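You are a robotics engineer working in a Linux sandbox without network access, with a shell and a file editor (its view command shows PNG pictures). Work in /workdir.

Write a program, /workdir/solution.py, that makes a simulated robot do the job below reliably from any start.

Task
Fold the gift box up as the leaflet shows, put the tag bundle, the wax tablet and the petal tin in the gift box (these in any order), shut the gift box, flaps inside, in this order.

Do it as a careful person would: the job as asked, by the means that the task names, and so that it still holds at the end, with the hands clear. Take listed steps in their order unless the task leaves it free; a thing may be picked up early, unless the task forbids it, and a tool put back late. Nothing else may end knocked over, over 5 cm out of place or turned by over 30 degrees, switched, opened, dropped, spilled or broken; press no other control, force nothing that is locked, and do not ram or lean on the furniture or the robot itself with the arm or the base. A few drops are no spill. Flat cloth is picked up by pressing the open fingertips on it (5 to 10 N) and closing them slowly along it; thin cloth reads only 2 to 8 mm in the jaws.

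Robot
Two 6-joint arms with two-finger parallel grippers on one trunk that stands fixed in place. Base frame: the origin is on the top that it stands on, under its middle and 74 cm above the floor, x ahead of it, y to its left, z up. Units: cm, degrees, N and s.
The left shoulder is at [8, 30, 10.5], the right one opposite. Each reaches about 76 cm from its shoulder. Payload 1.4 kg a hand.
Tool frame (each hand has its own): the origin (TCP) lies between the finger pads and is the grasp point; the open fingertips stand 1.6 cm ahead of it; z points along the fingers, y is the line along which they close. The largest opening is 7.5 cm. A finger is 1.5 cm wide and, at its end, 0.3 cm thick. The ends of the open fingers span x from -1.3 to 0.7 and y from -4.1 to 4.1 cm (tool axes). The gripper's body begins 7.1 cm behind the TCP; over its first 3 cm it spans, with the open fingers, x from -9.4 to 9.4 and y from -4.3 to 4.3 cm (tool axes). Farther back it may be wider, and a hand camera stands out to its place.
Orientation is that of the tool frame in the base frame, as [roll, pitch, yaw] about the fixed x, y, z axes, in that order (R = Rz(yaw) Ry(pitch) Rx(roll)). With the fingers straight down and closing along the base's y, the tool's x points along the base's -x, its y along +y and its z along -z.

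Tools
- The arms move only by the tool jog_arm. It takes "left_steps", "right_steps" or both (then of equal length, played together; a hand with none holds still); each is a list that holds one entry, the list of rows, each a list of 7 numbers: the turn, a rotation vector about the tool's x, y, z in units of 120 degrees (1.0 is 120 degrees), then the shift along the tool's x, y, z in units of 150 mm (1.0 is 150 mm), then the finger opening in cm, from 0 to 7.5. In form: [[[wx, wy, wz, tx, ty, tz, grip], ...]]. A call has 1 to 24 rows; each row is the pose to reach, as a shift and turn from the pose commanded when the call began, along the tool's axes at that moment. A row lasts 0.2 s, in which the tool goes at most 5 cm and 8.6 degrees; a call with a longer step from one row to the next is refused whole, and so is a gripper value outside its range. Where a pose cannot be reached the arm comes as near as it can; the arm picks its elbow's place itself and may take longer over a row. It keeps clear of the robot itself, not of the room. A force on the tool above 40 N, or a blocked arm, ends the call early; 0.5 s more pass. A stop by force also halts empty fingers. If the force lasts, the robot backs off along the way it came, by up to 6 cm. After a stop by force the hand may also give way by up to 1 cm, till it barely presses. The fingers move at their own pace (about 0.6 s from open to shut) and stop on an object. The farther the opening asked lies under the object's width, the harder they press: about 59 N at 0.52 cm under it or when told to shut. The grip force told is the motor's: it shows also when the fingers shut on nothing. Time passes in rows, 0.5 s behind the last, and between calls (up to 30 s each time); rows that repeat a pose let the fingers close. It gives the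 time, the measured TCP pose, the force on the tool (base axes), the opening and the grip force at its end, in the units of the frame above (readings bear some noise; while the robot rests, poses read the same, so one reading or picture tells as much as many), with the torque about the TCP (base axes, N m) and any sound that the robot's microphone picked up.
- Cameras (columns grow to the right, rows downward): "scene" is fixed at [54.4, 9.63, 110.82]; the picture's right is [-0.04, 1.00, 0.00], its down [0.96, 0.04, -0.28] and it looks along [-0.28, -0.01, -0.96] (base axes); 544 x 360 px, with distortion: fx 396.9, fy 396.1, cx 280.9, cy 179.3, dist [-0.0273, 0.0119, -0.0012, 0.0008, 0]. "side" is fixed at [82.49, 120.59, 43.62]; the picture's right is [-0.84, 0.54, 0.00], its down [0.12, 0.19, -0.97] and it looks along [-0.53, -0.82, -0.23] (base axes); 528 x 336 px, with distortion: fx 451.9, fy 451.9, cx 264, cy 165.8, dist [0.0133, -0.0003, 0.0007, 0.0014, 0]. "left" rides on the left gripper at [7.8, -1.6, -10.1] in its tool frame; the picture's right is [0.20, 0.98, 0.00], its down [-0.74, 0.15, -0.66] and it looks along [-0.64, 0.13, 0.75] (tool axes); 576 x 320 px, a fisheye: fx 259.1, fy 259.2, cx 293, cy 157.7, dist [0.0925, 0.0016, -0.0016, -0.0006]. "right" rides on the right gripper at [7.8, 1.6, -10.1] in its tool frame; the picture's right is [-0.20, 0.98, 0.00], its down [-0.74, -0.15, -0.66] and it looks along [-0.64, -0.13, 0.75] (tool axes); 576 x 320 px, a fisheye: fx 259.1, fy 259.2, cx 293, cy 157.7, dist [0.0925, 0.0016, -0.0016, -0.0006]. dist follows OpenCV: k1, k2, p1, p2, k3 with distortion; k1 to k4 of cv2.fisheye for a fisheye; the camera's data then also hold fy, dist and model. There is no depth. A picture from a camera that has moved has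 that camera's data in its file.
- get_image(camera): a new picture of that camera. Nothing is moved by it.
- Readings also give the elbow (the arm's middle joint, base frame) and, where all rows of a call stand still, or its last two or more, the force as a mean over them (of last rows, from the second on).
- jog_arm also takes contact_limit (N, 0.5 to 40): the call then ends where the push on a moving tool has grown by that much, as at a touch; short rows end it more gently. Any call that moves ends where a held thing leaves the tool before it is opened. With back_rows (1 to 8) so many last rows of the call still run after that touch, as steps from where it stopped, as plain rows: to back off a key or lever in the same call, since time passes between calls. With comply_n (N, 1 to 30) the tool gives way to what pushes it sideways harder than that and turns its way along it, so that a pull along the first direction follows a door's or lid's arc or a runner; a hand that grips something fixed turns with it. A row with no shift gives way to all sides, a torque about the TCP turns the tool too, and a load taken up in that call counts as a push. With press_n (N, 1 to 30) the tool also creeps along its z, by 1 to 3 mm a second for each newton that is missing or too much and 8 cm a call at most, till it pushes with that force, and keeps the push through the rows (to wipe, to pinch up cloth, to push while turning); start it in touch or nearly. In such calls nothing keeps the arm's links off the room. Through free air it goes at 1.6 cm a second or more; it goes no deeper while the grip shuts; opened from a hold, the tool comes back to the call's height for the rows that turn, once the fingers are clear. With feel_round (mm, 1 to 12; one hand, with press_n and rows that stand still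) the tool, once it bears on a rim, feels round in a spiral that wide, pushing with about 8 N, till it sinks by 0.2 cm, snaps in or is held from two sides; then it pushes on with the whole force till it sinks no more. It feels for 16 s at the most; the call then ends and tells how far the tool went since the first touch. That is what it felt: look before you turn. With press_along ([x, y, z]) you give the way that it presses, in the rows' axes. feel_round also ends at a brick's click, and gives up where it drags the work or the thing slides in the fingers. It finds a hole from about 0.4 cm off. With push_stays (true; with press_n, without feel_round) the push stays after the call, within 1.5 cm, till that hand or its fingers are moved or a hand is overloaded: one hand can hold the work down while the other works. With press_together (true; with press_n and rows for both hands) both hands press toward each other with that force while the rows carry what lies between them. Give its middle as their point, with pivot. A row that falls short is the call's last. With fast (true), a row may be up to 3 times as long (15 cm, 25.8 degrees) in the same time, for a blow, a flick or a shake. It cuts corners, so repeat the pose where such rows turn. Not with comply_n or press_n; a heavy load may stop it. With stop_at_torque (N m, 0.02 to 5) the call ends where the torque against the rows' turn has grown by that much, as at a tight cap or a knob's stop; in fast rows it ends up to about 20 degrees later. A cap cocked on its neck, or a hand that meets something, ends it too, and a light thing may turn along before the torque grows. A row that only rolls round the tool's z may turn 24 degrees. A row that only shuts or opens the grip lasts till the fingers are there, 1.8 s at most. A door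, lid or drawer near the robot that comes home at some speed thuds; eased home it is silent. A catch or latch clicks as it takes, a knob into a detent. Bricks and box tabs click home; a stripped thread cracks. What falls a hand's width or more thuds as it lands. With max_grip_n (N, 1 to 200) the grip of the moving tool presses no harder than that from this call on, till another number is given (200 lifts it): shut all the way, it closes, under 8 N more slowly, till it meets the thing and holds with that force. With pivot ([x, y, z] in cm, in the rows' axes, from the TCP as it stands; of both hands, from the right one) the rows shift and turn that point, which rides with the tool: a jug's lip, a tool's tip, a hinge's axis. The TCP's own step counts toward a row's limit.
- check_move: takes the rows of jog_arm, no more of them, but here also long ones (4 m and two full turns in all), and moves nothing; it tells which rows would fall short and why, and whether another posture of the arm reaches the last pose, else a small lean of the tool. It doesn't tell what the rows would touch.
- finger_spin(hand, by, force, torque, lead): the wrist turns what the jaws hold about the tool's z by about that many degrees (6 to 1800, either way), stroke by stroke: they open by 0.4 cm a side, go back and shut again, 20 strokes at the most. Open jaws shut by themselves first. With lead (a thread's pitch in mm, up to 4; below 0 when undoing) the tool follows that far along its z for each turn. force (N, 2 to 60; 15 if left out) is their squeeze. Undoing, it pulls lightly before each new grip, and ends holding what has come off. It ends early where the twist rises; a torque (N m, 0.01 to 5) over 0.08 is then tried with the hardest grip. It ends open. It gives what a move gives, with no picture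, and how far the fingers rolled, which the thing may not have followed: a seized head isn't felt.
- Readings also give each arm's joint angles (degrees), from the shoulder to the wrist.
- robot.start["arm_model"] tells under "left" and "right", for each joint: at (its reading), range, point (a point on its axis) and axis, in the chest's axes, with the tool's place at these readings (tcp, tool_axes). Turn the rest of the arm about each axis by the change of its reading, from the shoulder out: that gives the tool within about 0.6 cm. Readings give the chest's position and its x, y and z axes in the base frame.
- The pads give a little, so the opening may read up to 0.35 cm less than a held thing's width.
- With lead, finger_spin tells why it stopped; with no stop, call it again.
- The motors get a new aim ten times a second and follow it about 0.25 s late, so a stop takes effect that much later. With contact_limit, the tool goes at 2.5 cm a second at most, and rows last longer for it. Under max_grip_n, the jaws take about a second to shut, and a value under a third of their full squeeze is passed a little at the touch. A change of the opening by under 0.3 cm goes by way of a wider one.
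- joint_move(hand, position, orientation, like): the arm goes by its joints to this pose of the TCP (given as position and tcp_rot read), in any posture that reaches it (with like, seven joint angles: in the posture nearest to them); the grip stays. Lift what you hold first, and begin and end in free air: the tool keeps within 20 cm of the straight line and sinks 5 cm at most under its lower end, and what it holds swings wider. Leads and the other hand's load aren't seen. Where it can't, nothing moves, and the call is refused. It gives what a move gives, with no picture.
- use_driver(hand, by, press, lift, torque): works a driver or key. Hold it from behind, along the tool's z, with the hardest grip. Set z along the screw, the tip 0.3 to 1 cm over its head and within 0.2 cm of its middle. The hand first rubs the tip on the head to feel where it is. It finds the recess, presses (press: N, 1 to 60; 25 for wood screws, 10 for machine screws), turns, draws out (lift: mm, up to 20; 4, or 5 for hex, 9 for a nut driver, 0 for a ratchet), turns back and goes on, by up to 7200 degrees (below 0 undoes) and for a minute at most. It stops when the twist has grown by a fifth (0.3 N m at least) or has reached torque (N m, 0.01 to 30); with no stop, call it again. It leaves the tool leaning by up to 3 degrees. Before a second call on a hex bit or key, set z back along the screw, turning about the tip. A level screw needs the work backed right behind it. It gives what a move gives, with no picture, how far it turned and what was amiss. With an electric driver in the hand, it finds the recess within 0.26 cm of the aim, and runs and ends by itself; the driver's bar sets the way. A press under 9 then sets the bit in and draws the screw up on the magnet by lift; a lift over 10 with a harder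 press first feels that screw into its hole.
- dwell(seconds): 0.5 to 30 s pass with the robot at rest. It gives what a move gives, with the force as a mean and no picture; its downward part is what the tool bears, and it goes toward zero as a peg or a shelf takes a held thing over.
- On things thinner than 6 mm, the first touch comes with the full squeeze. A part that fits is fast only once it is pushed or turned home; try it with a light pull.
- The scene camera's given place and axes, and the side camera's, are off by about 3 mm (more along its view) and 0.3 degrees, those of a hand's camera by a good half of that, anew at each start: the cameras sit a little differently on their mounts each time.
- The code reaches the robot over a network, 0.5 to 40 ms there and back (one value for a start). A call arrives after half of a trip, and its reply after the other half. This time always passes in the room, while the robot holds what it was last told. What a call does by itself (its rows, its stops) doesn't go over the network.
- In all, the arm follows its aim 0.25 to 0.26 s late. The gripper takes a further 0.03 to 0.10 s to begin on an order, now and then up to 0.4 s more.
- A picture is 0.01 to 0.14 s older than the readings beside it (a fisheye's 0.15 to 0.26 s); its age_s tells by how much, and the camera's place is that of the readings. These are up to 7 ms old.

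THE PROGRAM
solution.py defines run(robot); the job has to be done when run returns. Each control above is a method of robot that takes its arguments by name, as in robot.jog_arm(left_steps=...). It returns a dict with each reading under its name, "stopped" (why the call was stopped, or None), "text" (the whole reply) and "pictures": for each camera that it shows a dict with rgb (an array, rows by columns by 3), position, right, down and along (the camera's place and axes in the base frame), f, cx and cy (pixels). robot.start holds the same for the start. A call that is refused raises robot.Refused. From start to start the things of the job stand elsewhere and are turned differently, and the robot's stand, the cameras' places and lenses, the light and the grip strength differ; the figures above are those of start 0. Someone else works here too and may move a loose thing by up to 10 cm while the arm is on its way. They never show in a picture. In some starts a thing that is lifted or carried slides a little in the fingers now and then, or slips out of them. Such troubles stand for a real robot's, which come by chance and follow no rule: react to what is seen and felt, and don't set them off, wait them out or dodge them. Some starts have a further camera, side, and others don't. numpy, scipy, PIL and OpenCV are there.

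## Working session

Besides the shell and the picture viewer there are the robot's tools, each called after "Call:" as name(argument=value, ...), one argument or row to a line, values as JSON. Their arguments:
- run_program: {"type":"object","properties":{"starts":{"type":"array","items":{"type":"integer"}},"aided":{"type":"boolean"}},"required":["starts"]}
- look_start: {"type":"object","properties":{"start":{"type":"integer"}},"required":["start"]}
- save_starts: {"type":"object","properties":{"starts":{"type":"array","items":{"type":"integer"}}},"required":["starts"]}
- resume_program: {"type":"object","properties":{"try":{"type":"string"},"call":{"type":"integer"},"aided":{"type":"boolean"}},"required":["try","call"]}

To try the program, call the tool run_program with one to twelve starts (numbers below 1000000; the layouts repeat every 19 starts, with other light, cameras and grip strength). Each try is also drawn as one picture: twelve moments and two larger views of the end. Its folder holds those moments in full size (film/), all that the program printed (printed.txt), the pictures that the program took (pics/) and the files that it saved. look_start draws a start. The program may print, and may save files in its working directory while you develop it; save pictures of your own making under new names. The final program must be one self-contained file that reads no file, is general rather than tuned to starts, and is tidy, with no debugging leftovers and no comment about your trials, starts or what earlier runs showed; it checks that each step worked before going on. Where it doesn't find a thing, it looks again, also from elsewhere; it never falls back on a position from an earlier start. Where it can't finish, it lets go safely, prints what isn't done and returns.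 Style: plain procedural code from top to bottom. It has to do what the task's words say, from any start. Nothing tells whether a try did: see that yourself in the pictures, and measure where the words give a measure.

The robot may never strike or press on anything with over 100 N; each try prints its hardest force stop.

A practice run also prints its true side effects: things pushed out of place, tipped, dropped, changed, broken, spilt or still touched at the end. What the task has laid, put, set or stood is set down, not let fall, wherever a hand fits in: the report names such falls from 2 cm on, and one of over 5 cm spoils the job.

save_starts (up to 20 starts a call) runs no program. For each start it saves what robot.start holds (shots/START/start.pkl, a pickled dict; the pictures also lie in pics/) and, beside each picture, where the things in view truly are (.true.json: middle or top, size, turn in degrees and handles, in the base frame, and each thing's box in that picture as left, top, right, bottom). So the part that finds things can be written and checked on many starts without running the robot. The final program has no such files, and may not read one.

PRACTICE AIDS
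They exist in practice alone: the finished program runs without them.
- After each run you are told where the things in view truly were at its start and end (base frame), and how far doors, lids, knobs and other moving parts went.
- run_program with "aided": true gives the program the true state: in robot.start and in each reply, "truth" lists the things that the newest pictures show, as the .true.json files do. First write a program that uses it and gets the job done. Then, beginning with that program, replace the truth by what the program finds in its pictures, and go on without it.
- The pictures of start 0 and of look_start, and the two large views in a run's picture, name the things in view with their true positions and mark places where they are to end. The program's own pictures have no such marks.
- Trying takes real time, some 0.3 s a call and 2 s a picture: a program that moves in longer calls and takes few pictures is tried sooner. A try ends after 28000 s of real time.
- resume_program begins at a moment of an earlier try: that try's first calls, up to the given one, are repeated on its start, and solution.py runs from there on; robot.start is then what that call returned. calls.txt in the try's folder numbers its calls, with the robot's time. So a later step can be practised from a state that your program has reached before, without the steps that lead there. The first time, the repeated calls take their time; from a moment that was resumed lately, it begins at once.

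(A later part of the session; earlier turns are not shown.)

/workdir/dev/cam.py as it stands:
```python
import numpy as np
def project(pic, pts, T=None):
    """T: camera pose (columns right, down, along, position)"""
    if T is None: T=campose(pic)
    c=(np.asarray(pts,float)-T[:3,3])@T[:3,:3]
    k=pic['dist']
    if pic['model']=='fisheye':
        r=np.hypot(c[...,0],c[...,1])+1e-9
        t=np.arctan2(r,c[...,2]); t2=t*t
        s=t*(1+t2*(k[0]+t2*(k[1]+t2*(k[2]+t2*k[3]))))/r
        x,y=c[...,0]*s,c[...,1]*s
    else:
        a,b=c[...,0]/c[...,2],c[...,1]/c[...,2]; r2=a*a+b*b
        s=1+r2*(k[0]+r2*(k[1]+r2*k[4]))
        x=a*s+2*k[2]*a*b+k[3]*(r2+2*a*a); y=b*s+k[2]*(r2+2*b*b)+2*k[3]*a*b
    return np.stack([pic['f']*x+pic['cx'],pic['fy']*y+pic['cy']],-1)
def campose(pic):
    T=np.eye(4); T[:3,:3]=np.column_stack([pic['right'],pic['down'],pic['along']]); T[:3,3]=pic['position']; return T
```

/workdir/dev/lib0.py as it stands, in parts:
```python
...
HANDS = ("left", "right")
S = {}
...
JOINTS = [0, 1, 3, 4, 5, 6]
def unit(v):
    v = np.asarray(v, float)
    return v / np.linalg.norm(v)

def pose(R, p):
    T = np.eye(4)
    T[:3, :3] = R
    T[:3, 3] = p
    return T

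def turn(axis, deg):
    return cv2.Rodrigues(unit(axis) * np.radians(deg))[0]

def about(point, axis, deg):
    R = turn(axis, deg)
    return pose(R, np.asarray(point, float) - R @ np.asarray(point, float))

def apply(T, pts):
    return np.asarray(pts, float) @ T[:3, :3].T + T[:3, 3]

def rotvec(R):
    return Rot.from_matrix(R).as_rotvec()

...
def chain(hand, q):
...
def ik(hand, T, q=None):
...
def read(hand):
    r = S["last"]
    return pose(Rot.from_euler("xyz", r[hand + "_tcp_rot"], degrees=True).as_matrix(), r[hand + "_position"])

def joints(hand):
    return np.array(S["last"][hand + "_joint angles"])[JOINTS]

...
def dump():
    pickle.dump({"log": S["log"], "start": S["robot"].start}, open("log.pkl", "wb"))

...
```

Call:
run_program(
  starts=[0,12],
  aided=true,
)

```text
start 0: the program ran to its end; ended at 91 s after 99 calls; force stops 0; side effects: none; picture: runs/005_start0/film.png
truly, at the start (base frame, cm): gift box middle [18.3, 0.5, 0.2], turned 89.0 degrees; tag bundle middle [12.6, -19.4, 0.8], turned -97.0 degrees; gift box inside top [18.2, 0.5, 0.3], turned 89.0 degrees; wax tablet middle [27.2, -32.1, 0.8], turned 33.0 degrees; petal tin middle [31.2, 24.4, 0.9], turned -63.0 degrees; gift box right front ear middle [27.2, 11.7, 0.2], turned to -0.0 degrees (shut 90.0, open 0.0); gift box left front ear middle [26.8, -10.9, 0.2], turned to -0.0 degrees (shut 90.0, open 0.0); gift box right side middle [18.5, 11.8, 0.2], turned to 0.0 degrees (shut 90.0, open 0.0); gift box left side middle [18.1, -10.8, 0.2], turned to 0.0 degrees (shut 90.0, open 0.0); gift box inner wall middle [31.7, 0.3, 0.2], turned to 0.0 degrees (shut 90.0, open 0.0); gift box wall top middle [29.2, 0.3, 0.2], turned to -0.0 degrees (shut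 90.0, open 0.0); gift box front wall middle [26.8, 0.4, 0.2], turned to -0.0 degrees (shut 90.0, open 0.0); gift box right back ear middle [10.2, 12.0, 0.2], turned to 0.0 degrees (shut 90.0, open 0.0); gift box left back ear middle [9.8, -10.6, 0.2], turned to 0.0 degrees (shut 90.0, open 0.0); gift box back wall middle [9.9, 0.7, 0.2], turned to -0.0 degrees (shut 90.0, open 0.0); gift box right lid wing middle [1.9, 11.1, 0.2], turned to 0.0 degrees (shut 90.0, open 0.0)
truly, at the end (base frame, cm): gift box middle [18.3, 0.5, 0.2], turned 89.0 degrees; tag bundle middle [12.6, -19.4, 0.8], turned -97.0 degrees; gift box inside top [18.2, 0.5, 0.3], turned 89.0 degrees; wax tablet middle [27.2, -32.1, 0.8], turned 33.0 degrees; petal tin middle [31.2, 24.4, 0.9], turned -63.0 degrees; gift box right front ear middle [27.2, 11.7, 0.2], turned to -0.0 degrees (shut 90.0, open 0.0); gift box left front ear middle [26.8, -10.9, 0.2], turned to -0.0 degrees (shut 90.0, open 0.0); gift box right side middle [18.5, 11.8, 0.2], turned to 0.0 degrees (shut 90.0, open 0.0); gift box left side middle [18.1, -10.8, 0.2], turned to 0.0 degrees (shut 90.0, open 0.0); gift box inner wall middle [31.7, 0.3, 0.2], turned to 0.0 degrees (shut 90.0, open 0.0); gift box wall top middle [29.2, 0.3, 0.2], turned to -0.0 degrees (shut 90.0, open 0.0); gift box front wall middle [26.8, 0.4, 0.2], turned to -0.0 degrees (shut 90.0, open 0.0); gift box right back ear middle [10.2, 12.0, 0.2], turned to 0.0 degrees (shut 90.0, open 0.0); gift box left back ear middle [9.8, -10.6, 0.2], turned to 0.0 degrees (shut 90.0, open 0.0); gift box back wall middle [9.9, 0.7, 0.2], turned to -0.0 degrees (shut 90.0, open 0.0); gift box right lid wing middle [1.9, 11.1, 0.2], turned to 0.0 degrees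 (shut 90.0, open 0.0)
truly, parts that move: gift box right front ear turns from 90 (shut) to 0 (open) degrees: -0 at the start, -0 to -0 on the way, -0 at the end; gift box left front ear turns from 90 (shut) to 0 (open) degrees: -0 at the start, -0 to -0 on the way, -0 at the end; gift box right side turns from 90 (shut) to 0 (open) degrees: 0 at the start, 0 to 0 on the way, 0 at the end; gift box left side turns from 90 (shut) to 0 (open) degrees: 0 at the start, 0 to 0 on the way, 0 at the end; gift box inner wall turns from 90 (shut) to 0 (open) degrees: 0 at the start, 0 to 0 on the way, 0 at the end; gift box wall top turns from 90 (shut) to 0 (open) degrees: -0 at the start, -0 to -0 on the way, -0 at the end; gift box front wall turns from 90 (shut) to 0 (open) degrees: -0 at the start, -0 to -0 on the way, -0 at the end; gift box right back ear turns from 90 (shut) to 0 (open) degrees: 0 at the start, 0 to 0 on the way, 0 at the end

start 12: the program ran to its end; ended at 90 s after 98 calls; force stops 0; side effects: none; picture: runs/005_start12/film.png
truly, at the start (base frame, cm): gift box middle [24.0, 2.7, 0.2], turned 124.0 degrees; tag bundle middle [46.6, -12.0, 0.8], turned -105.0 degrees; gift box inside top [23.8, 2.6, 0.3], turned 124.0 degrees; wax tablet middle [34.7, -14.6, 0.8], turned -45.0 degrees; petal tin middle [-0.7, 21.2, 0.9], turned 75.0 degrees; gift box right front ear middle [24.9, 16.9, 0.2], turned to -0.0 degrees (shut 90.0, open 0.0); gift box inner wall middle [35.1, 10.1, 0.2], turned to -0.0 degrees (shut 90.0, open 0.0); gift box wall top middle [33.1, 8.7, 0.2], turned to -0.0 degrees (shut 90.0, open 0.0); gift box front wall middle [31.0, 7.4, 0.2], turned to -0.0 degrees (shut 90.0, open 0.0); gift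 box left back ear middle [23.3, -11.3, 0.2], turned to 0.0 degrees (shut 90.0, open 0.0); gift box left side middle [30.2, -6.7, 0.2], turned to 0.0 degrees (shut 90.0, open 0.0); gift box left front ear middle [37.4, -1.9, 0.2], turned to -0.0 degrees (shut 90.0, open 0.0); gift box left lid wing middle [15.8, -15.0, 0.2], turned to 0.0 degrees (shut 90.0, open 0.0); gift box right side middle [17.7, 12.1, 0.2], turned to 0.0 degrees (shut 90.0, open 0.0); gift box back wall middle [17.0, -1.9, 0.2], turned to -0.0 degrees (shut 90.0, open 0.0); gift box right back ear middle [10.8, 7.5, 0.2], turned to 0.0 degrees (shut 90.0, open 0.0)
truly, at the end (base frame, cm): gift box middle [25.5, 0.9, 0.2], turned 119.0 degrees; tag bundle middle [46.6, -12.0, 0.8], turned -105.0 degrees; gift box inside top [25.3, 0.8, 0.3], turned 119.0 degrees; wax tablet middle [34.7, -14.6, 0.8], turned -45.0 degrees; petal tin middle [-0.7, 21.2, 0.9], turned 75.0 degrees; gift box right front ear middle [27.6, 15.0, 0.2], turned to 0.2 degrees (shut 90.0, open 0.0); gift box left side middle [31.0, -9.0, 0.2], turned to 0.0 degrees (shut 90.0, open 0.0); gift box left back ear middle [23.6, -13.0, 0.2], turned to 0.1 degrees (shut 90.0, open 0.0); gift box inner wall middle [37.2, 7.4, 0.2], turned to 0.0 degrees (shut 90.0, open 0.0); gift box wall top middle [35.1, 6.2, 0.2], turned to 0.0 degrees (shut 90.0, open 0.0); gift box left front ear middle [38.5, -4.8, 0.2], turned to -0.0 degrees (shut 90.0, open 0.0); gift box front wall middle [32.9, 5.0, 0.2], turned to -0.0 degrees (shut 90.0, open 0.0); gift box left lid wing middle [15.9, -16.1, 0.2], turned to 0.0 degrees (shut 90.0, open 0.0); gift box right side middle [20.0, 10.8, 0.2], turned to 0.0 degrees (shut 90.0, open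 0.0); gift box back wall middle [18.1, -3.2, 0.2], turned to -0.0 degrees (shut 90.0, open 0.0); gift box right back ear middle [12.7, 6.7, 0.2], turned to 1.2 degrees (shut 90.0, open 0.0)
truly, parts that move: gift box right front ear turns from 90 (shut) to 0 (open) degrees: -0 at the start, -0 to 0.2 on the way, 0.2 at the end; gift box inner wall turns from 90 (shut) to 0 (open) degrees: -0 at the start, -0 to -0 on the way, 0 at the end; gift box wall top turns from 90 (shut) to 0 (open) degrees: -0 at the start, -0 to -0 on the way, 0 at the end; gift box front wall turns from 90 (shut) to 0 (open) degrees: -0 at the start, -0 to -0 on the way, -0 at the end; gift box left back ear turns from 90 (shut) to 0 (open) degrees: 0 at the start, 0 to 0.1 on the way, 0.1 at the end; gift box left side turns from 90 (shut) to 0 (open) degrees: 0 at the start, 0 to 0 on the way, 0 at the end; gift box left front ear turns from 90 (shut) to 0 (open) degrees: -0 at the start, -0 to -0 on the way, -0 at the end; gift box left lid wing turns from 90 (shut) to 0 (open) degrees: 0 at the start, 0 to 0 on the way, 0 at the end
```

```bash
cd /workdir; cat > dev/box.py <<'EOF'
import numpy as np, cv2
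from lib0 import *
from cam import *
CARD=0.3
def both(half): return half+[(u,-v) for u,v in half[::-1]]
PANELS={
 'base':(None,(0,0),(1,0),both([(6.25,9.15),(-6.25,9.15)])),
 'front':('base',(6.25,0),(0,-1),both([(10.55,9.0),(6.25,9.0)])),
 'top':('front',(10.55,0),(0,-1),both([(11.25,8.8),(10.55,8.8)])),
 'inner':('top',(11.25,0),(0,-1),both([(15.2,3.4),(15.5,3.6),(15.5,6.5),(15.2,6.7),(15.2,8.55),(11.25,8.8)])),
 'back':('base',(-6.25,0),(0,1),both([(-6.25,9.0),(-10.55,9.0)])),
 'lid':('back',(-10.55,0),(0,1),both([(-10.55,8.7),(-22.1,8.7)])),
 'flap':('lid',(-22.1,0),(0,1),both([(-22.1,8.05),(-25.5,7.0)])),
}
for s in (1,-1):
    PANELS['side',s]=('base',(0,9.15*s),(s,0),[(u,v*s) for u,v in [(5.9,9.15),(5.9,13.45),(-5.9,13.45),(-5.9,9.15)]])
    PANELS['front ear',s]=(('side',s),(5.9,0),(0,-1),[(u,v*s) for u,v in [(11.4,9.6),(11.4,12.2),(9.5,13.15),(5.9,13.15),(5.9,9.6)]])
    PANELS['back ear',s]=(('side',s),(-5.9,0),(0,1),[(u,v*s) for u,v in [(-5.9,9.6),(-5.9,13.15),(-9.0,13.15),(-10.8,12.2),(-10.8,9.6)]])
    PANELS['wing',s]=('lid',(0,8.7*s),(s,0),[(u,v*s) for u,v in [(-11.2,8.7),(-12,10.2),(-13.4,11.35),(-15.2,12.05),(-20.1,12.05),(-21.25,8.7)]])
def panel_poses(angles):
    T={None:np.eye(4)}
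    for n,(parent,p,a,_) in PANELS.items():
        T[n]=T[parent]@about([*p,CARD/2],[*a,0],angles.get(n,0))
    return T
def greenness(rgb):
    f=cv2.GaussianBlur(rgb.astype(np.float32),(0,0),0.7)
    return (f[...,1]-f[...,0])/(f[...,1]+f[...,0]+12)
PIV={'back wall':(-6.25,0),'front wall':(6.25,0),'left side':(0,-9.15),'right side':(0,9.15)}
FLAT={'inner wall':(11.25,0),'wall top':(10.55,0),'left back ear':(-5.9,-11.375),'right back ear':(-5.9,11.375),'left front ear':(5.9,-11.375),'right front ear':(5.9,11.375),'lid':(-10.55,0),'lid flap':(-22.1,0),'left lid wing':(-16.32,-8.7),'right lid wing':(-16.32,8.7)}
def true_B(truth,flat=True):
    t={x['name']:x for x in truth}; a=[];b=[]
    for n,p in {**PIV,**(FLAT if flat else {})}.items():
        if 'gift box '+n in t: a.append(complex(*p)); b.append(complex(*t['gift box '+n]['pivot'][:2]))
    if 'gift box' in t: a.append(0); b.append(complex(*t['gift box']['centre'][:2]))
    if len(a)<2: return None
    a=np.array(a);b=np.array(b); r=np.sum((b-b.mean())*np.conj(a-a.mean())); r/=abs(r); c=b.mean()-r*a.mean()
    return pose(turn([0,0,1],np.degrees(np.angle(r))),[c.real,c.imag,0])
def outline_points(angles,spacing=0.35,names=None):
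    T=panel_poses(angles); P=[];D=[];rings=[];N=[]
    for n,(_,_,_,poly) in PANELS.items():
        poly=np.array(poly,float); pts=[];dirs=[]
        for a,b in zip(poly,np.roll(poly,-1,0)):
            k=max(1,int(np.linalg.norm(b-a)/spacing))
            pts+=[a+(b-a)*i/k for i in range(k)]; dirs+=[unit(b-a)]*k
        pts=np.array(pts);dirs=np.c_[dirs,np.zeros(len(pts))]@T[n][:3,:3].T
        for z in (0,CARD):
            p=apply(T[n],np.c_[pts,np.full(len(pts),z)]); rings.append(p)
            P.append(p);D.append(dirs);N+=[n]*len(p)
        rings.append((rings[-1]+rings[-2])/2)
    return np.vstack(P),np.vstack(D),rings,N
def sample(img,uv):
    return cv2.remap(img,uv[...,0].astype(np.float32),uv[...,1].astype(np.float32),cv2.INTER_LINEAR,borderMode=cv2.BORDER_REPLICATE)
def silhouette(pic,C,model):
    P,D,rings,_=model
    h,w=pic['rgb'].shape[:2]
    mask=np.zeros((2*h,2*w),np.uint8)
    for r in rings: cv2.fillPoly(mask,[np.round(project(pic,r,C)*2*8).astype(np.int32)],255,shift=3)
    uv=project(pic,P,C); t=project(pic,P+0.05*D,C)-uv; t/=np.linalg.norm(t,axis=1,keepdims=True)+1e-9
    n=np.c_[t[:,1],-t[:,0]]
    m=sample(mask,2*(uv[:,None]+np.array([-2.5,-0.9,0.9,2.5])[None,:,None]*n[:,None]))>127
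    out=m[:,0]&m[:,1]&~m[:,2]&~m[:,3]; inn=~m[:,0]&~m[:,1]&m[:,2]&m[:,3]
    n[inn]*=-1
    keep=(out|inn)&(uv[:,0]>4)&(uv[:,0]<w-5)&(uv[:,1]>4)&(uv[:,1]<h-5)
    return np.flatnonzero(keep),uv[keep],n[keep]
def fit_camera(pic,C,model,reaches=(30,20,12,8,5,3,3)):
    g=greenness(pic['rgb']); level=np.median(g[g>0.12]); g=np.clip(g/level,0,1).astype(np.float32)
    rgb=cv2.GaussianBlur(pic['rgb'].astype(np.float32),(0,0),0.7)
    C=C.copy()
    for reach in reaches:
        idx,uv,n=silhouette(pic,C,model)
        s=np.arange(-reach-3,reach+3.01,0.5)
        line=uv[:,None]+s[None,:,None]*n[:,None]
        prof=sample(g,line); col=sample(rgb,line)
        step=prof[:,:-12]-prof[:,12:]
        grad=np.linalg.norm(col[:,7:-5]-col[:,5:-7],axis=2)
        score=(step>0.5)*grad*np.exp(-0.5*(s[6:-6]/reach)**2)
        k=score.argmax(1); ok=score.max(1)>8
        r=np.arange(len(k)); kk=np.clip(k,1,grad.shape[1]-2)
        a,b,c=grad[r,kk-1],grad[r,kk],grad[r,kk+1]
        d=s[6:-6][k]+0.5*np.clip(0.5*(a-c)/np.minimum(a-2*b+c,-1e-3),-1,1)
        bright=col[r,k+12].sum(1)>col[r,k].sum(1)
        ok&=bright
        P=model[0][idx][ok]; n=n[ok]; goal=uv[ok]+d[ok,None]*n
        for it in range(4):
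            f=lambda x:((project(pic,P,C@pose(cv2.Rodrigues(x[3:])[0],x[:3]))-goal)*n).sum(1)
            e=f(np.zeros(6)); J=np.array([(f(1e-4*x)-e)/1e-4 for x in np.eye(6)]).T
            wgt=1/(1+(e/(reach/4))**2)**2
            H=J.T@(J*wgt[:,None])
            x=-np.linalg.solve(H+np.diag([1,1,1,100,100,100])*reach**2*0.3,J.T@(wgt*e))
            C=C@pose(cv2.Rodrigues(x[3:])[0],x[:3])
    return C,dict(n=len(idx),good=int((np.abs(e)<1.2).sum()),rms=np.sqrt(np.mean(np.minimum(e*e,1.5**2))),goal=goal,P=P,e=e,H=H,nrm=n,idx=idx[ok])
def draw(pic,C,model,info=None,sc=2):
    im=cv2.resize(pic['rgb'],None,fx=sc,fy=sc,interpolation=cv2.INTER_CUBIC)
    idx,uv,n=silhouette(pic,C,model)
    for p in uv: cv2.circle(im,tuple(np.round((p+0.5)*sc-0.5).astype(int)),1,(255,0,0),-1)
    if info:
        for p in info['goal']: cv2.circle(im,tuple(np.round((p+0.5)*sc-0.5).astype(int)),0,(255,255,0),-1)
    return im
def tile(ims,cols,f='/workdir/v/a.png'):
    h=max(i.shape[0] for i in ims);w=max(i.shape[1] for i in ims)
    W=np.zeros((h*((len(ims)+cols-1)//cols),w*cols,3),np.uint8)
    for k,i in enumerate(ims): W[h*(k//cols):,w*(k%cols):][:i.shape[0],:i.shape[1]]=i
    cv2.imwrite(f,W[...,::-1])
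EOF
cat > dev/t.py <<'EOF'
import pickle,sys,json; sys.path.insert(0,'dev')
from box import *
model=outline_points({})
res=[];ims=[]
for run in ('005_start0','005_start12'):
    D=pickle.load(open(f'runs/{run}/log.pkl','rb')); last={}
    S.update(model=D['start']['arm_model'],chest=np.array(D['start']['chest position']))
    for e in D['log']:
        last.update(e['r']); S['last']=last
        for h,pic in e['r']['pictures'].items():
            B=true_B(last['truth']); C0=campose(pic); C0[:3,:3]=Rot.from_matrix(C0[:3,:3]).as_matrix()
            C,info=fit_camera(pic,np.linalg.inv(B)@C0,model)
            ims.append(draw(pic,C,model,info,1))
            T0=read(h); M=np.linalg.inv(T0)@C0; T=B@C@np.linalg.inv(M)
            dq=joints(h)-ik(h,e['cmd'][h],joints(h))[0]
            dt=ik(h,T,joints(h))[0]-ik(h,T0,joints(h))[0]
            if run=='005_start0': print(h[0],info['n'],info['good'],'%.2f'%info['rms'],'dp',T[:3,3]-T0[:3,3],'rt',np.degrees(rotvec(T0[:3,:3].T@T[:3,:3])).round(1),'dq',dt.round(1),'fr',dq.round(1))
            res.append(dict(run=run,h=h,T0=T0,T=T,M=M,q=joints(h),dq=dq,info=info,dt=dt,C=C,B=B,pic=pic))
pickle.dump(res,open('dev/cal.pkl','wb'))
tile(ims[::7][:9],3)
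EOF
python3 dev/t.py
```

```text
l 267 159 0.47 dp [-1.92 -2.53 -0.75] rt [-2.5 -5.1 -1.6] dq [ 4.5 -0.5  1.8 -6.7  1.8  6. ] fr [-0.1 -0.3  0.8  0.8 -0.6  0.5]
l 408 106 0.82 dp [-1.77 -0.33  0.85] rt [-8.7 -1.1 -2.7] dq [ 4.1 -7.9  6.3 -6.7  1.   4.8] fr [ 0.3  0.6 -0.7  0.8 -0.7  0.5]
l 261 177 0.40 dp [-0.44 -1.52 -0.64] rt [-0.  -5.3  2.1] dq [ 3.  -3.8  5.  -8.9  0.8  4.3] fr [ 0.1 -0.7  0.9 -0.6  0.8 -0.8]
l 441 41 0.81 dp [-0.16  1.71 -0.81] rt [ 1.  -6.8 -1.5] dq [-2.7 -9.5  9.4 -6.6 -2.1 -1.5] fr [-0.1  0.4  1.  -0.6 -0.5  0.5]
l 406 33 1.09 dp [0.8  1.46 1.07] rt [-5.   4.8 -0.3] dq [ 0.7 -5.3  4.7 -3.4  6.   0.7] fr [ 0.4  1.  -0.8  0.9 -0.4  0.7]
l 279 222 0.63 dp [-1.42 -2.28  0.83] rt [ 3.  -4.7 -0.9] dq [ 6.2 -1.6  1.2 -5.3  3.7  6.4] fr [ 0.3  0.7 -0.8 -0.6  0.5 -0.6]
l 362 240 0.62 dp [-1.32 -2.27  0.03] rt [-6.2  0.4  0.1] dq [ 6.  -3.4  3.5 -8.2  2.   8. ] fr [ 0.4 -0.8  1.2 -0.9  0.7  0.7]
l 259 37 0.75 dp [0.45 0.88 0.29] rt [ 0.7  0.1 -0.8] dq [-2.  -1.6  1.2 -0.2 -0.5 -1.2] fr [-0.4 -0.7  0.9 -0.6 -0.5 -0.7]
l 344 28 0.86 dp [-1.05  1.99  0.14] rt [ 3.8 -5.5 -0.9] dq [  0.5 -10.8  11.6  -7.5  -0.7   1.7] fr [-0.  -0.5 -1.   0.8  0.5  0.7]
l 316 163 0.40 dp [-1.12 -2.42 -0.19] rt [-5.6 -1.9 -1. ] dq [ 4.  -2.1  3.5 -7.5  1.5  5.5] fr [ 0.  -0.8  1.  -0.6  0.4  0.7]
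l 303 104 0.63 dp [-0.56 -0.82 -0.48] rt [-0.4 -7.7  1. ] dq [ 0.7 -5.6  6.5 -8.5 -1.8  0.2] fr [-0.2  1.2 -1.   0.8 -0.3 -0.6]
l 270 199 0.58 dp [-0.34 -1.92 -0.33] rt [ 0.6 -6.1  0.4] dq [ 3.  -2.9  3.8 -7.6  0.8  3.6] fr [ 0.1  0.7  1.1 -0.8  0.5 -0.8]
l 351 42 1.01 dp [-0.9  -1.02 -0.6 ] rt [-3.8 -4.9 -3.6] dq [ 0.6 -3.1  4.4 -7.1 -2.4  4.5] fr [-0.1 -0.8  0.9 -0.5 -0.4  0.5]
l 374 141 0.69 dp [-0.87 -1.42 -1.86] rt [ 1.5 -7.   2.3] dq [  3.3  -5.2   7.4 -12.3  -0.5   5.6] fr [ 0.2  0.8 -0.9  0.6  1.  -0.4]
l 383 223 0.78 dp [-0.45 -1.6  -0.38] rt [ 3.1 -4.9  0.8] dq [ 4.  -4.2  3.9 -7.3  1.   5.6] fr [-0.5  0.6 -0.8  0.7 -0.7 -0.7]
l 364 225 0.55 dp [-1.39 -2.32 -0.12] rt [-5.8 -1.7 -1.7] dq [ 5.1 -1.9  2.5 -6.7  1.8  6.9] fr [-0.3 -1.   1.3 -0.9 -0.5  0.8]
r 295 184 0.78 dp [ 0.18 -0.79 -0.07] rt [-0.4  1.  -3.7] dq [-0.6 -0.2  0.4  1.2 -0.3 -4.8] fr [ 0.   1.3 -0.8  0.7  1.   0.6]
r 400 231 0.65 dp [ 0.19 -0.6  -0.17] rt [-1.5  0.3 -4.1] dq [-0.7 -0.4  0.6  1.2 -0.5 -4.6] fr [-0.5  1.  -1.1  1.2 -0.8  0.5]
r 376 249 0.55 dp [ 0.1  -0.35 -0.26] rt [-1.5  0.  -3.9] dq [-0.7  0.2  0.1  1.2 -0.7 -4.8] fr [ 0.1  0.6 -0.5 -1.   0.6  0.3]
r 478 158 0.82 dp [ 0.65 -0.22 -0.05] rt [-1.7 -1.8 -5.1] dq [-3.1  0.1 -0.9  1.8 -2.5 -7.4] fr [-0.5  0.5 -0.8 -0.8 -0.9  0.4]
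r 269 197 0.45 dp [ 0.26 -0.81 -0.44] rt [-0.5  1.  -5. ] dq [-1.4 -0.3  1.1 -0.3 -1.2 -6.2] fr [ 0.2  0.1  1.3 -0.9  0.3 -0.5]
r 246 161 0.44 dp [ 0.17 -0.61 -0.04] rt [-0.8  0.5 -4.1] dq [-0.5 -0.5  0.7  0.7 -0.5 -4.8] fr [ 0.3 -1.   1.3 -0.9  0.6  0.3]
r 391 237 0.52 dp [ 0.46 -0.65 -0.15] rt [-1.1  1.3 -4. ] dq [-1.  -0.   0.3  1.3 -0.6 -4.9] fr [-0.4  0.2 -0.6  0.8 -0.6 -0.3]
r 373 179 0.64 dp [ 0.33 -0.6  -0.22] rt [-1.3  0.9 -4.8] dq [-1.  -0.3  0.7  0.7 -1.1 -5.3] fr [ 0.3  0.6 -0.7  0.8 -0.7 -0.6]
r 412 247 0.56 dp [ 0.02 -0.4  -0.18] rt [-1.1 -0.  -3.8] dq [-0.5 -0.4  0.6  0.9 -0.3 -4.4] fr [ 0.4 -0.7  0.2  0.6  0.5  0.5]
r 299 119 0.67 dp [ 0.4  -0.44 -0.21] rt [-1.3  0.2 -3.4] dq [-0.9 -0.1  0.5  1.   0.2 -4.5] fr [-0.4 -0.6  1.2 -0.7  0.3  0.4]
r 276 163 0.60 dp [ 0.29 -0.46  0.04] rt [-0.5 -0.  -3.6] dq [-0.7 -0.1 -0.1  1.  -0.3 -4.7] fr [-0.  -0.6  0.7 -0.7  1.  -0.6]
r 408 205 0.55 dp [ 0.45 -0.97  0.  ] rt [-0.2  1.2 -4.5] dq [-1.4 -0.3  0.5  0.7 -0.8 -5.9] fr [-0.2  0.7 -0.8  0.7 -0.5 -0.6]
r 306 171 0.76 dp [ 0.31 -0.59 -0.22] rt [-1.1  0.2 -3.6] dq [-0.7 -0.5  1.   0.8  0.1 -4.4] fr [-0.3  1.1 -0.9  0.9  0.6  0.5]
r 361 208 0.52 dp [ 0.28 -0.68 -0.19] rt [-0.7  1.3 -4.1] dq [-0.6 -0.1  0.4  1.3 -0.3 -4.8] fr [ 0.4  0.8  0.6 -0.7  0.5 -0.7]
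r 364 235 0.57 dp [ 0.18 -0.31 -0.02] rt [-1.1  0.  -3.7] dq [-0.5 -0.   0.1  1.2  0.  -4.3] fr [ 0.4 -0.8  1.2 -0.8  0.7  0.5]
r 384 179 0.79 dp [ 0.21 -0.64 -0.03] rt [-0.1  1.5 -3.6] dq [-0.1  0.1  0.2  1.2 -0.  -3.7] fr [-0.4  1.  -0.8  0.7 -0.6 -0.5]
```

View /workdir/v/a.png

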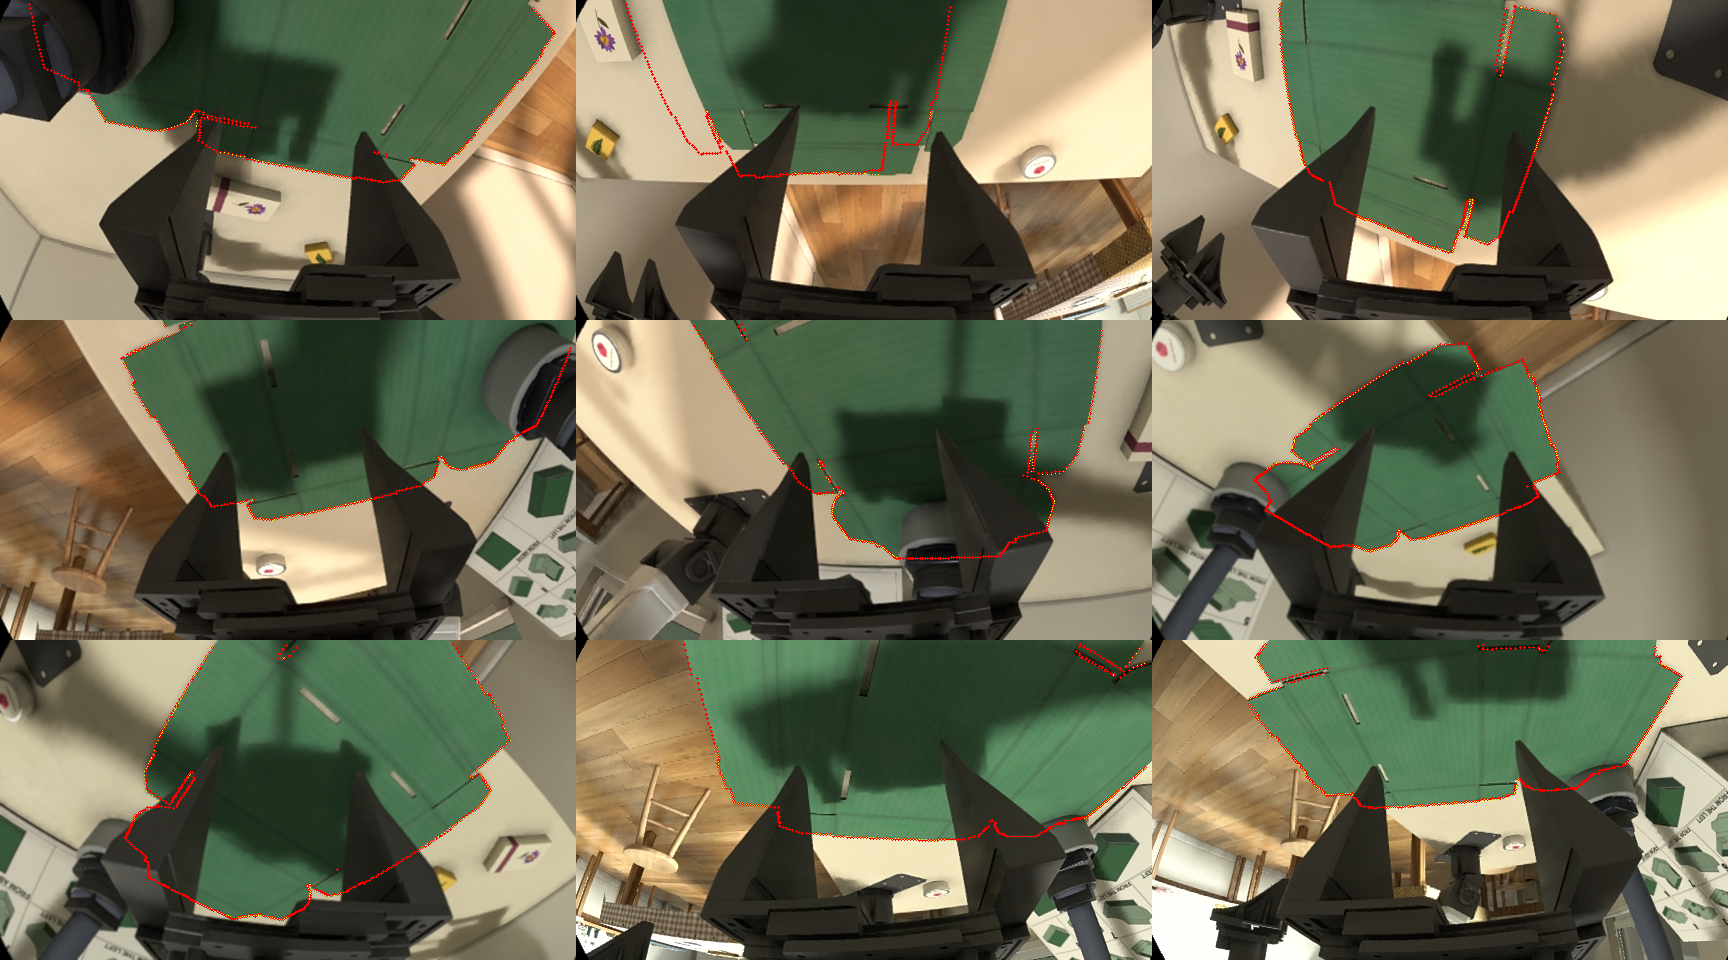

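```bash
cd /workdir; cat > dev/ba.py <<'EOF'
import pickle,sys,json; sys.path.insert(0,'/workdir/dev')
from box import *
from scipy.optimize import least_squares
model=outline_points({})
def exp6(x): return pose(cv2.Rodrigues(np.radians(x[3:6]))[0],x[:3])
def gravity(h,q):
    F,p,a=chain(h,q)
    masses=[(1,1.5,(p[1]+p[2])/2),(2,1.0,(p[2]+p[3])/2),(3,0.45,(p[3]+p[4])/2),(4,0.4,p[5]-2*F[:3,2]),(5,0.7,apply(F,[-4,0,-9]))]
    return np.array([sum(np.cross(c-p[j],[0,0,-0.0981*m])@a[j] for l,m,c in masses if l>=j) for j in range(6)])
def pred(x,r):
    q=r['q']+x[:6]+x[12:18]*r['g']+x[18:24]*np.clip(r['dq']/[0.2,0.5,0.6,0.5,0.4,0.4],-1,1)
    S0=pose(np.eye(3),[6,30 if r['h']=='left' else -30,0])
    T=S0@exp6(x[24:30])@np.linalg.inv(S0)@chain(r['h'],q)[0]
    return T@r['M']@exp6(x[6:12])
def solve(R,sig,x):
    free=np.flatnonzero(sig>0)
    def f(y):
        x=np.zeros(len(sig)); x[free]=y; out=[y/sig[free]]
        for r in R:
            D=np.linalg.inv(r['B']@r['C'])@pred(x,r); e=r['L']@np.r_[D[:3,3],rotvec(D[:3,:3])]
            out.append(e/(1+e@e/25)**0.4)
        return np.concatenate(out)
    s=least_squares(f,x[free],method='lm',max_nfev=400); x=np.zeros(len(sig)); x[free]=s.x
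    return x,s.cost
if __name__=='__main__':
  res=pickle.load(open('dev/cal.pkl','rb'))
  for run in ('005_start0','005_start12'):
    D=pickle.load(open(f'runs/{run}/log.pkl','rb'))
    S.update(model=D['start']['arm_model'],chest=np.array(D['start']['chest position']))
    for h in HANDS:
        R=[r for r in res if r['run']==run and r['h']==h]
        for r in R:
            r['q']=ik(h,r['T0'],r['q'])[0]; r['g']=gravity(h,r['q'])
            r['L']=np.linalg.cholesky(r['info']['H']/10+1e-6*np.eye(6)).T
        sig=np.r_[[5]*6,[.2]*6,[0]*18]
        x,c=solve([r for r in R if r['info']['good']>0.45*r['info']['n']],sig,np.zeros(30))
        for r in R:
            r['C'],r['info']=fit_camera(r['pic'],np.linalg.inv(r['B'])@pred(x,r),model,(12,8,5,3,3))
            r['L']=np.linalg.cholesky(r['info']['H']/10+1e-6*np.eye(6)).T
        for name,sg in (('off',sig),('+grav',np.r_[sig[:12],0,[.3]*4,0,[0]*12]),('+lash',np.r_[sig[:12],0,[.3]*4,0,[.3]*6,[0]*6]),('+base',np.r_[sig[:12],0,[.3]*4,0,[.3]*6,[.3]*6])):
            x,c=solve(R,sg,x)
            e=np.array([(r['B']@r['C']@np.linalg.inv(r['M'])-pred(x,r)@np.linalg.inv(r['M']))[:3,3] for r in R])
            print(run,h,name,'%.0f'%c,'rms',np.sqrt((e**2).mean(0)),'med',np.median(abs(e),0),x[:6])
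        print(x.reshape(-1,6)[1:])
  pickle.dump(res,open('dev/cal2.pkl','wb'))
EOF
time python3 dev/ba.py
```

```text
005_start0 left off 209 rms [0.72 0.27 0.31] med [0.67 0.19 0.17] [ 3.04 -0.63  1.4  -5.99  0.08  3.9 ]
005_start0 left +grav 190 rms [0.66 0.24 0.23] med [0.69 0.18 0.11] [ 3.09 -3.08  1.77 -6.84  0.21  4.04]
005_start0 left +lash 173 rms [0.61 0.28 0.23] med [0.49 0.21 0.11] [ 3.26 -3.98  1.93 -7.43  0.48  4.17]
005_start0 left +base 68 rms [0.2  0.12 0.18] med [0.15 0.07 0.09] [ 0.28 -1.09 -0.23 -6.24 -0.16  1.8 ]
[[ 0.06  0.3   0.1   0.19  0.14  0.1 ]
 [ 0.    0.12  0.21  0.11  0.01  0.  ]
 [ 0.1   0.03  0.09  0.12  0.08  0.1 ]
 [-2.   -0.17 -0.21  0.25 -0.76 -0.  ]]
005_start0 right off 86 rms [0.18 0.1  0.1 ] med [0.13 0.07 0.03] [-0.66 -0.16  0.73  0.63 -0.46 -4.55]
005_start0 right +grav 79 rms [0.17 0.11 0.1 ] med [0.1  0.07 0.05] [-0.66 -0.28 -1.72  1.   -0.48 -4.54]
005_start0 right +lash 48 rms [0.15 0.09 0.11] med [0.09 0.05 0.08] [-0.55 -0.03 -1.88  1.22 -0.28 -4.43]
005_start0 right +base 25 rms [0.14 0.09 0.1 ] med [0.06 0.06 0.04] [-0.13 -0.49  0.02  0.45 -0.89 -3.99]
[[ 0.02  0.04 -0.19  0.03 -0.01 -0.02]
 [ 0.    0.05  0.21  0.16  0.27  0.  ]
 [ 0.21  0.08  0.03  0.04  0.13  0.1 ]
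 [ 0.54  0.08  0.12 -0.11 -0.59 -0.  ]]
005_start12 left off 154 rms [0.25 0.25 0.27] med [0.16 0.1  0.14] [-1.27  1.7  -0.06  1.06  1.02 -5.24]
005_start12 left +grav 113 rms [0.23 0.29 0.19] med [0.19 0.13 0.11] [-1.37  1.61 -3.72  0.95  1.17 -5.38]
005_start12 left +lash 107 rms [0.22 0.29 0.19] med [0.16 0.14 0.11] [-1.25  1.77 -2.84  0.9   1.32 -5.26]
005_start12 left +base 41 rms [0.14 0.15 0.16] med [0.1  0.09 0.07] [-0.11 -0.38 -0.27  1.71  0.45 -3.79]
[[ 0.2   0.19 -0.16  0.08  0.04 -0.02]
 [ 0.    0.09  0.24  0.16  0.31  0.  ]
 [ 0.11  0.02 -0.02  0.02  0.04  0.14]
 [ 1.12 -0.41 -0.38  0.41 -1.22  0.  ]]
005_start12 right off 186 rms [0.43 0.31 0.21] med [0.18 0.2  0.09] [-2.29  1.45 -0.36  3.87 -1.43 -0.6 ]
005_start12 right +grav 170 rms [0.34 0.32 0.16] med [0.11 0.12 0.11] [-2.5   2.34 -4.49  4.4  -1.48 -0.87]
005_start12 right +lash 151 rms [0.3  0.33 0.18] med [0.14 0.07 0.08] [-2.4   2.14 -3.78  3.92 -1.4  -0.82]
005_start12 right +base 66 rms [0.21 0.12 0.06] med [0.05 0.07 0.02] [-0.62  0.44 -0.64  3.92 -2.37  0.83]
[[-0.05  0.33  0.33 -0.2   0.05  0.07]
 [ 0.    0.05  0.25 -0.03 -0.04  0.  ]
 [ 0.13  0.25  0.23  0.24  0.08  0.02]
 [ 1.83 -0.45 -0.25 -0.12 -0.82 -0.  ]]
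real	0m35.445s
user	0m35.304s
sys	0m0.212s
```

```bash
cd /workdir; cat > dev/t.py <<'EOF'
import sys; sys.path.insert(0,'dev')
from ba import *
res=pickle.load(open('dev/cal2.pkl','rb'))
allp=[]
for run in ('005_start0','005_start12'):
    D=pickle.load(open(f'runs/{run}/log.pkl','rb'))
    S.update(model=D['start']['arm_model'],chest=np.array(D['start']['chest position']))
    for h in HANDS:
        R=[r for r in res if r['run']==run and r['h']==h]
        x=np.zeros(30)
        for k in range(2):
            sg=np.r_[1,1,1,4,4,4,[.17]*6,0,[.3]*4,0,[.2]*6,2,2,2,0,0,0]
            x,c=solve(R,sg,x)
            if k==0:
              for r in R:
                r['C'],r['info']=fit_camera(r['pic'],np.linalg.inv(r['B'])@pred(x,r),model,(5,3,3))
                r['L']=np.linalg.cholesky(r['info']['H']/10+1e-6*np.eye(6)).T
        e=np.array([(r['B']@r['C']@np.linalg.inv(r['M'])-pred(x,r)@np.linalg.inv(r['M']))[:3,3] for r in R])
        print(run,h,'%.0f'%c,'rms',np.sqrt((e**2).mean(0)),'med',np.median(abs(e),0))
        print(x.reshape(-1,6))
        q=np.array(S['model'][h]['at'])[JOINTS]
        r=dict(h=h,q=q,g=gravity(h,q),dq=np.zeros(6),M=np.linalg.inv(exp6(x[6:12])))
        print('home err',(pred(x,r)-chain(h,q)[0])[:3,3], 'g',r['g'])
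        for r in R: allp+=list(zip(r['info']['idx'],r['info']['e']*np.linalg.norm(r['info']['P']-r['C'][:3,3],axis=1)/259))
pickle.dump(res,open('dev/cal3.pkl','wb'))
# super-res map from hand cams
K=30
v,u=np.meshgrid(np.arange(0,15,1/K),np.arange(-27,17,1/K),indexing='ij')
acc=[];W=[]
for r in res:
  for s in (1,-1):
    P=np.stack([u,v*s,0*u+0.3],-1); uv=project(r['pic'],P,r['C']); im=sample(r['pic']['rgb'],uv).astype(np.float32)
    d=P-r['C'][:3,3]; dist=np.linalg.norm(d,axis=2)
    w=(-d[...,2]/dist)**6*((uv[...,0]>0)&(uv[...,0]<575)&(uv[...,1]>0)&((uv[...,1]<100)|(abs(uv[...,0]-290)>190)))
    acc.append(im*w[...,None]);W.append(w)
im=(np.sum(acc,0)/(np.sum(W,0)[...,None]+1e-9)*1.4).clip(0,255).astype(np.uint8)
for n,(_,_,_,poly) in PANELS.items():
    for p in poly:
        if p[1]>0: cv2.circle(im,(round((p[0]+27)*K),round(p[1]*K)),2,(255,0,0),-1)
cv2.imwrite('v/a.png',im[...,::-1])
EOF
time python3 dev/t.py
```

```text
bash:  1359 Killed                     python3 dev/t.py

real	0m21.782s
user	0m18.701s
sys	0m2.935s
```

View /workdir/v/a.png

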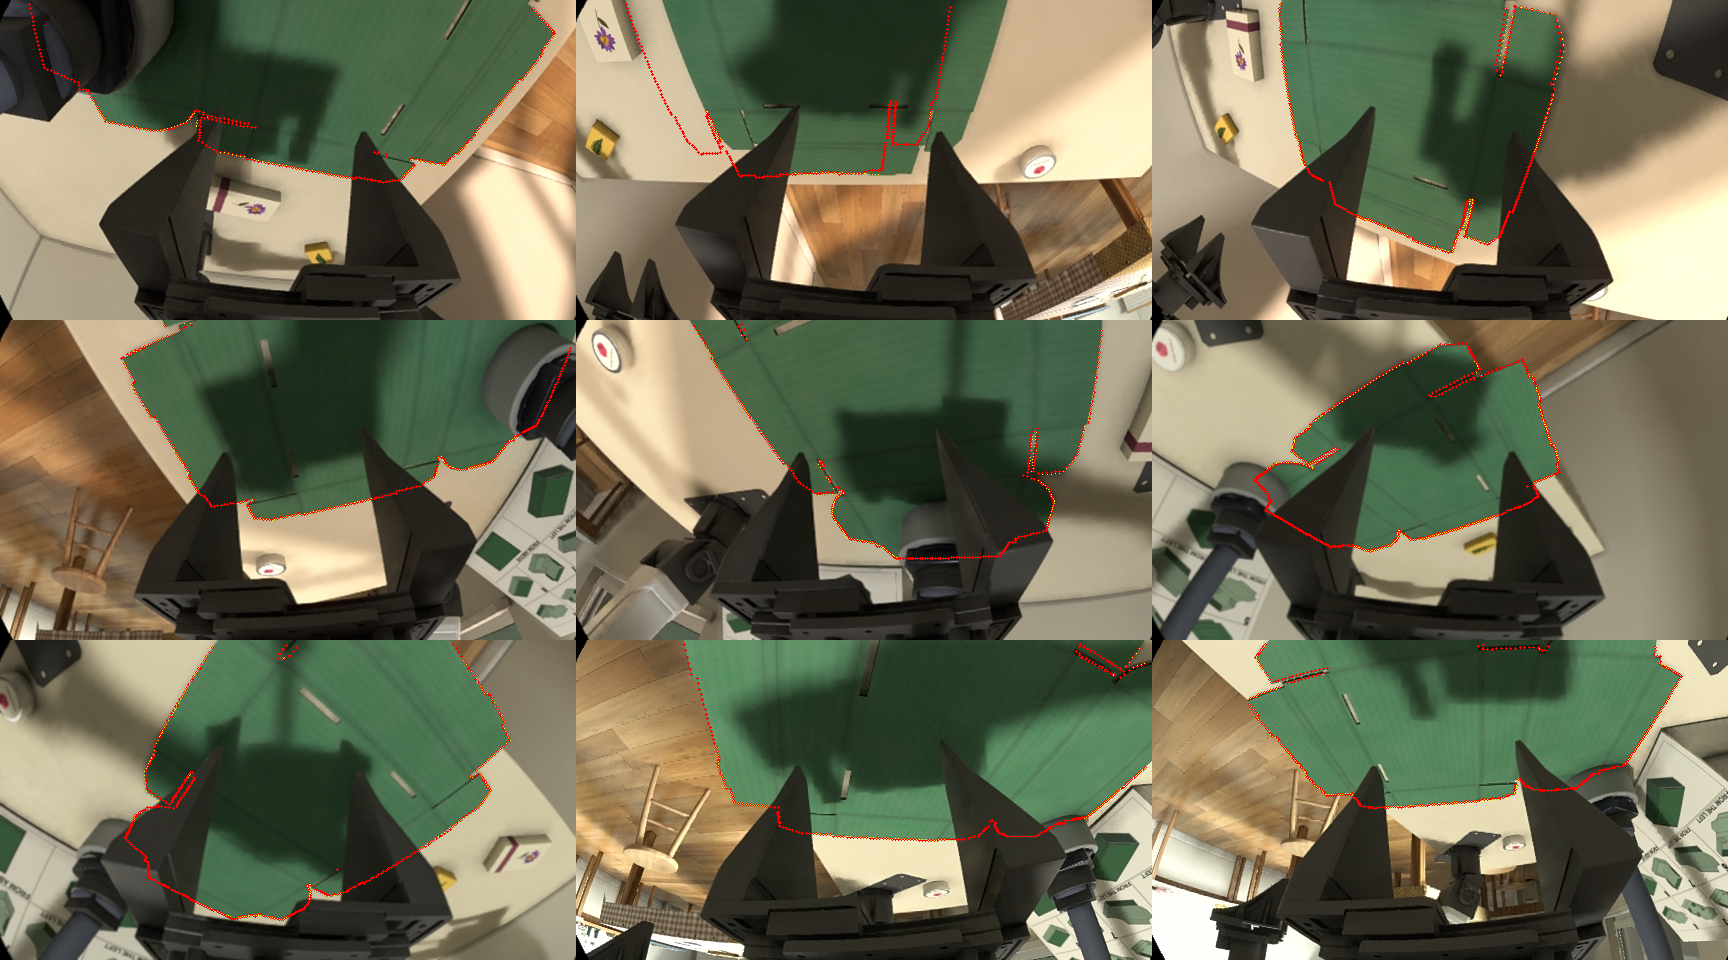

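```bash
cd /workdir; sed -i 's/acc=\[\];W=\[\]/acc=0;W=0/; s/acc.append(im\*w\[...,None\]);W.append(w)/acc=acc+im*w[...,None];W=W+w/; s/np.sum(acc,0)/acc/; s/np.sum(W,0)/W/' dev/t.py; rm v/a.png; python3 dev/t.py
```

```text
005_start0 left 59 rms [0.21 0.11 0.16] med [0.18 0.1  0.05]
[[ 0.11 -1.01 -1.01 -6.19  0.21  1.6 ]
 [-0.03  0.24  0.18  0.21  0.25  0.22]
 [ 0.    0.13  0.31 -0.02 -0.04  0.  ]
 [ 0.14  0.03  0.06  0.12  0.08  0.17]
 [-2.24 -0.13 -0.14  0.    0.    0.  ]]
home err [ 0.15 -0.29 -0.75] g [ 0.    8.69  5.12  0.07  0.01 -0.  ]
005_start0 right 33 rms [0.11 0.08 0.09] med [0.09 0.05 0.04]
[[ 0.08 -0.48 -0.43  0.64 -0.57 -3.92]
 [ 0.06  0.02 -0.13  0.05 -0.04 -0.07]
 [ 0.    0.03  0.26  0.04  0.25  0.  ]
 [ 0.24  0.08  0.01  0.05  0.14  0.12]
 [ 0.56  0.01  0.1   0.    0.    0.  ]]
home err [-0.06 -0.08 -0.04] g [ 0.    8.76  5.1   0.05  0.01 -0.  ]
005_start12 left 87 rms [0.24 0.19 0.15] med [0.22 0.12 0.08]
[[-0.48 -0.58 -0.72  1.7   1.17 -4.62]
 [ 0.14  0.25 -0.24  0.09  0.   -0.03]
 [ 0.    0.08  0.33  0.22  0.32  0.  ]
 [ 0.08  0.1   0.07  0.07  0.05  0.07]
 [ 0.83 -0.54 -0.49  0.    0.    0.  ]]
home err [-0.25  0.43 -0.73] g [ 0.    8.72  5.12  0.05  0.01 -0.  ]
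005_start12 right 62 rms [0.21 0.12 0.11] med [0.07 0.08 0.08]
[[-0.44 -0.62 -0.5   4.09 -2.09  0.98]
 [ 0.05  0.42  0.42 -0.05 -0.01 -0.01]
 [ 0.    0.1   0.25  0.18 -0.14  0.  ]
 [ 0.11  0.19  0.16  0.18  0.09 -0.01]
 [ 1.99 -0.38 -0.36  0.    0.    0.  ]]
home err [-0.03  0.07 -0.34] g [ 0.    8.76  5.12  0.05  0.01 -0.  ]
```

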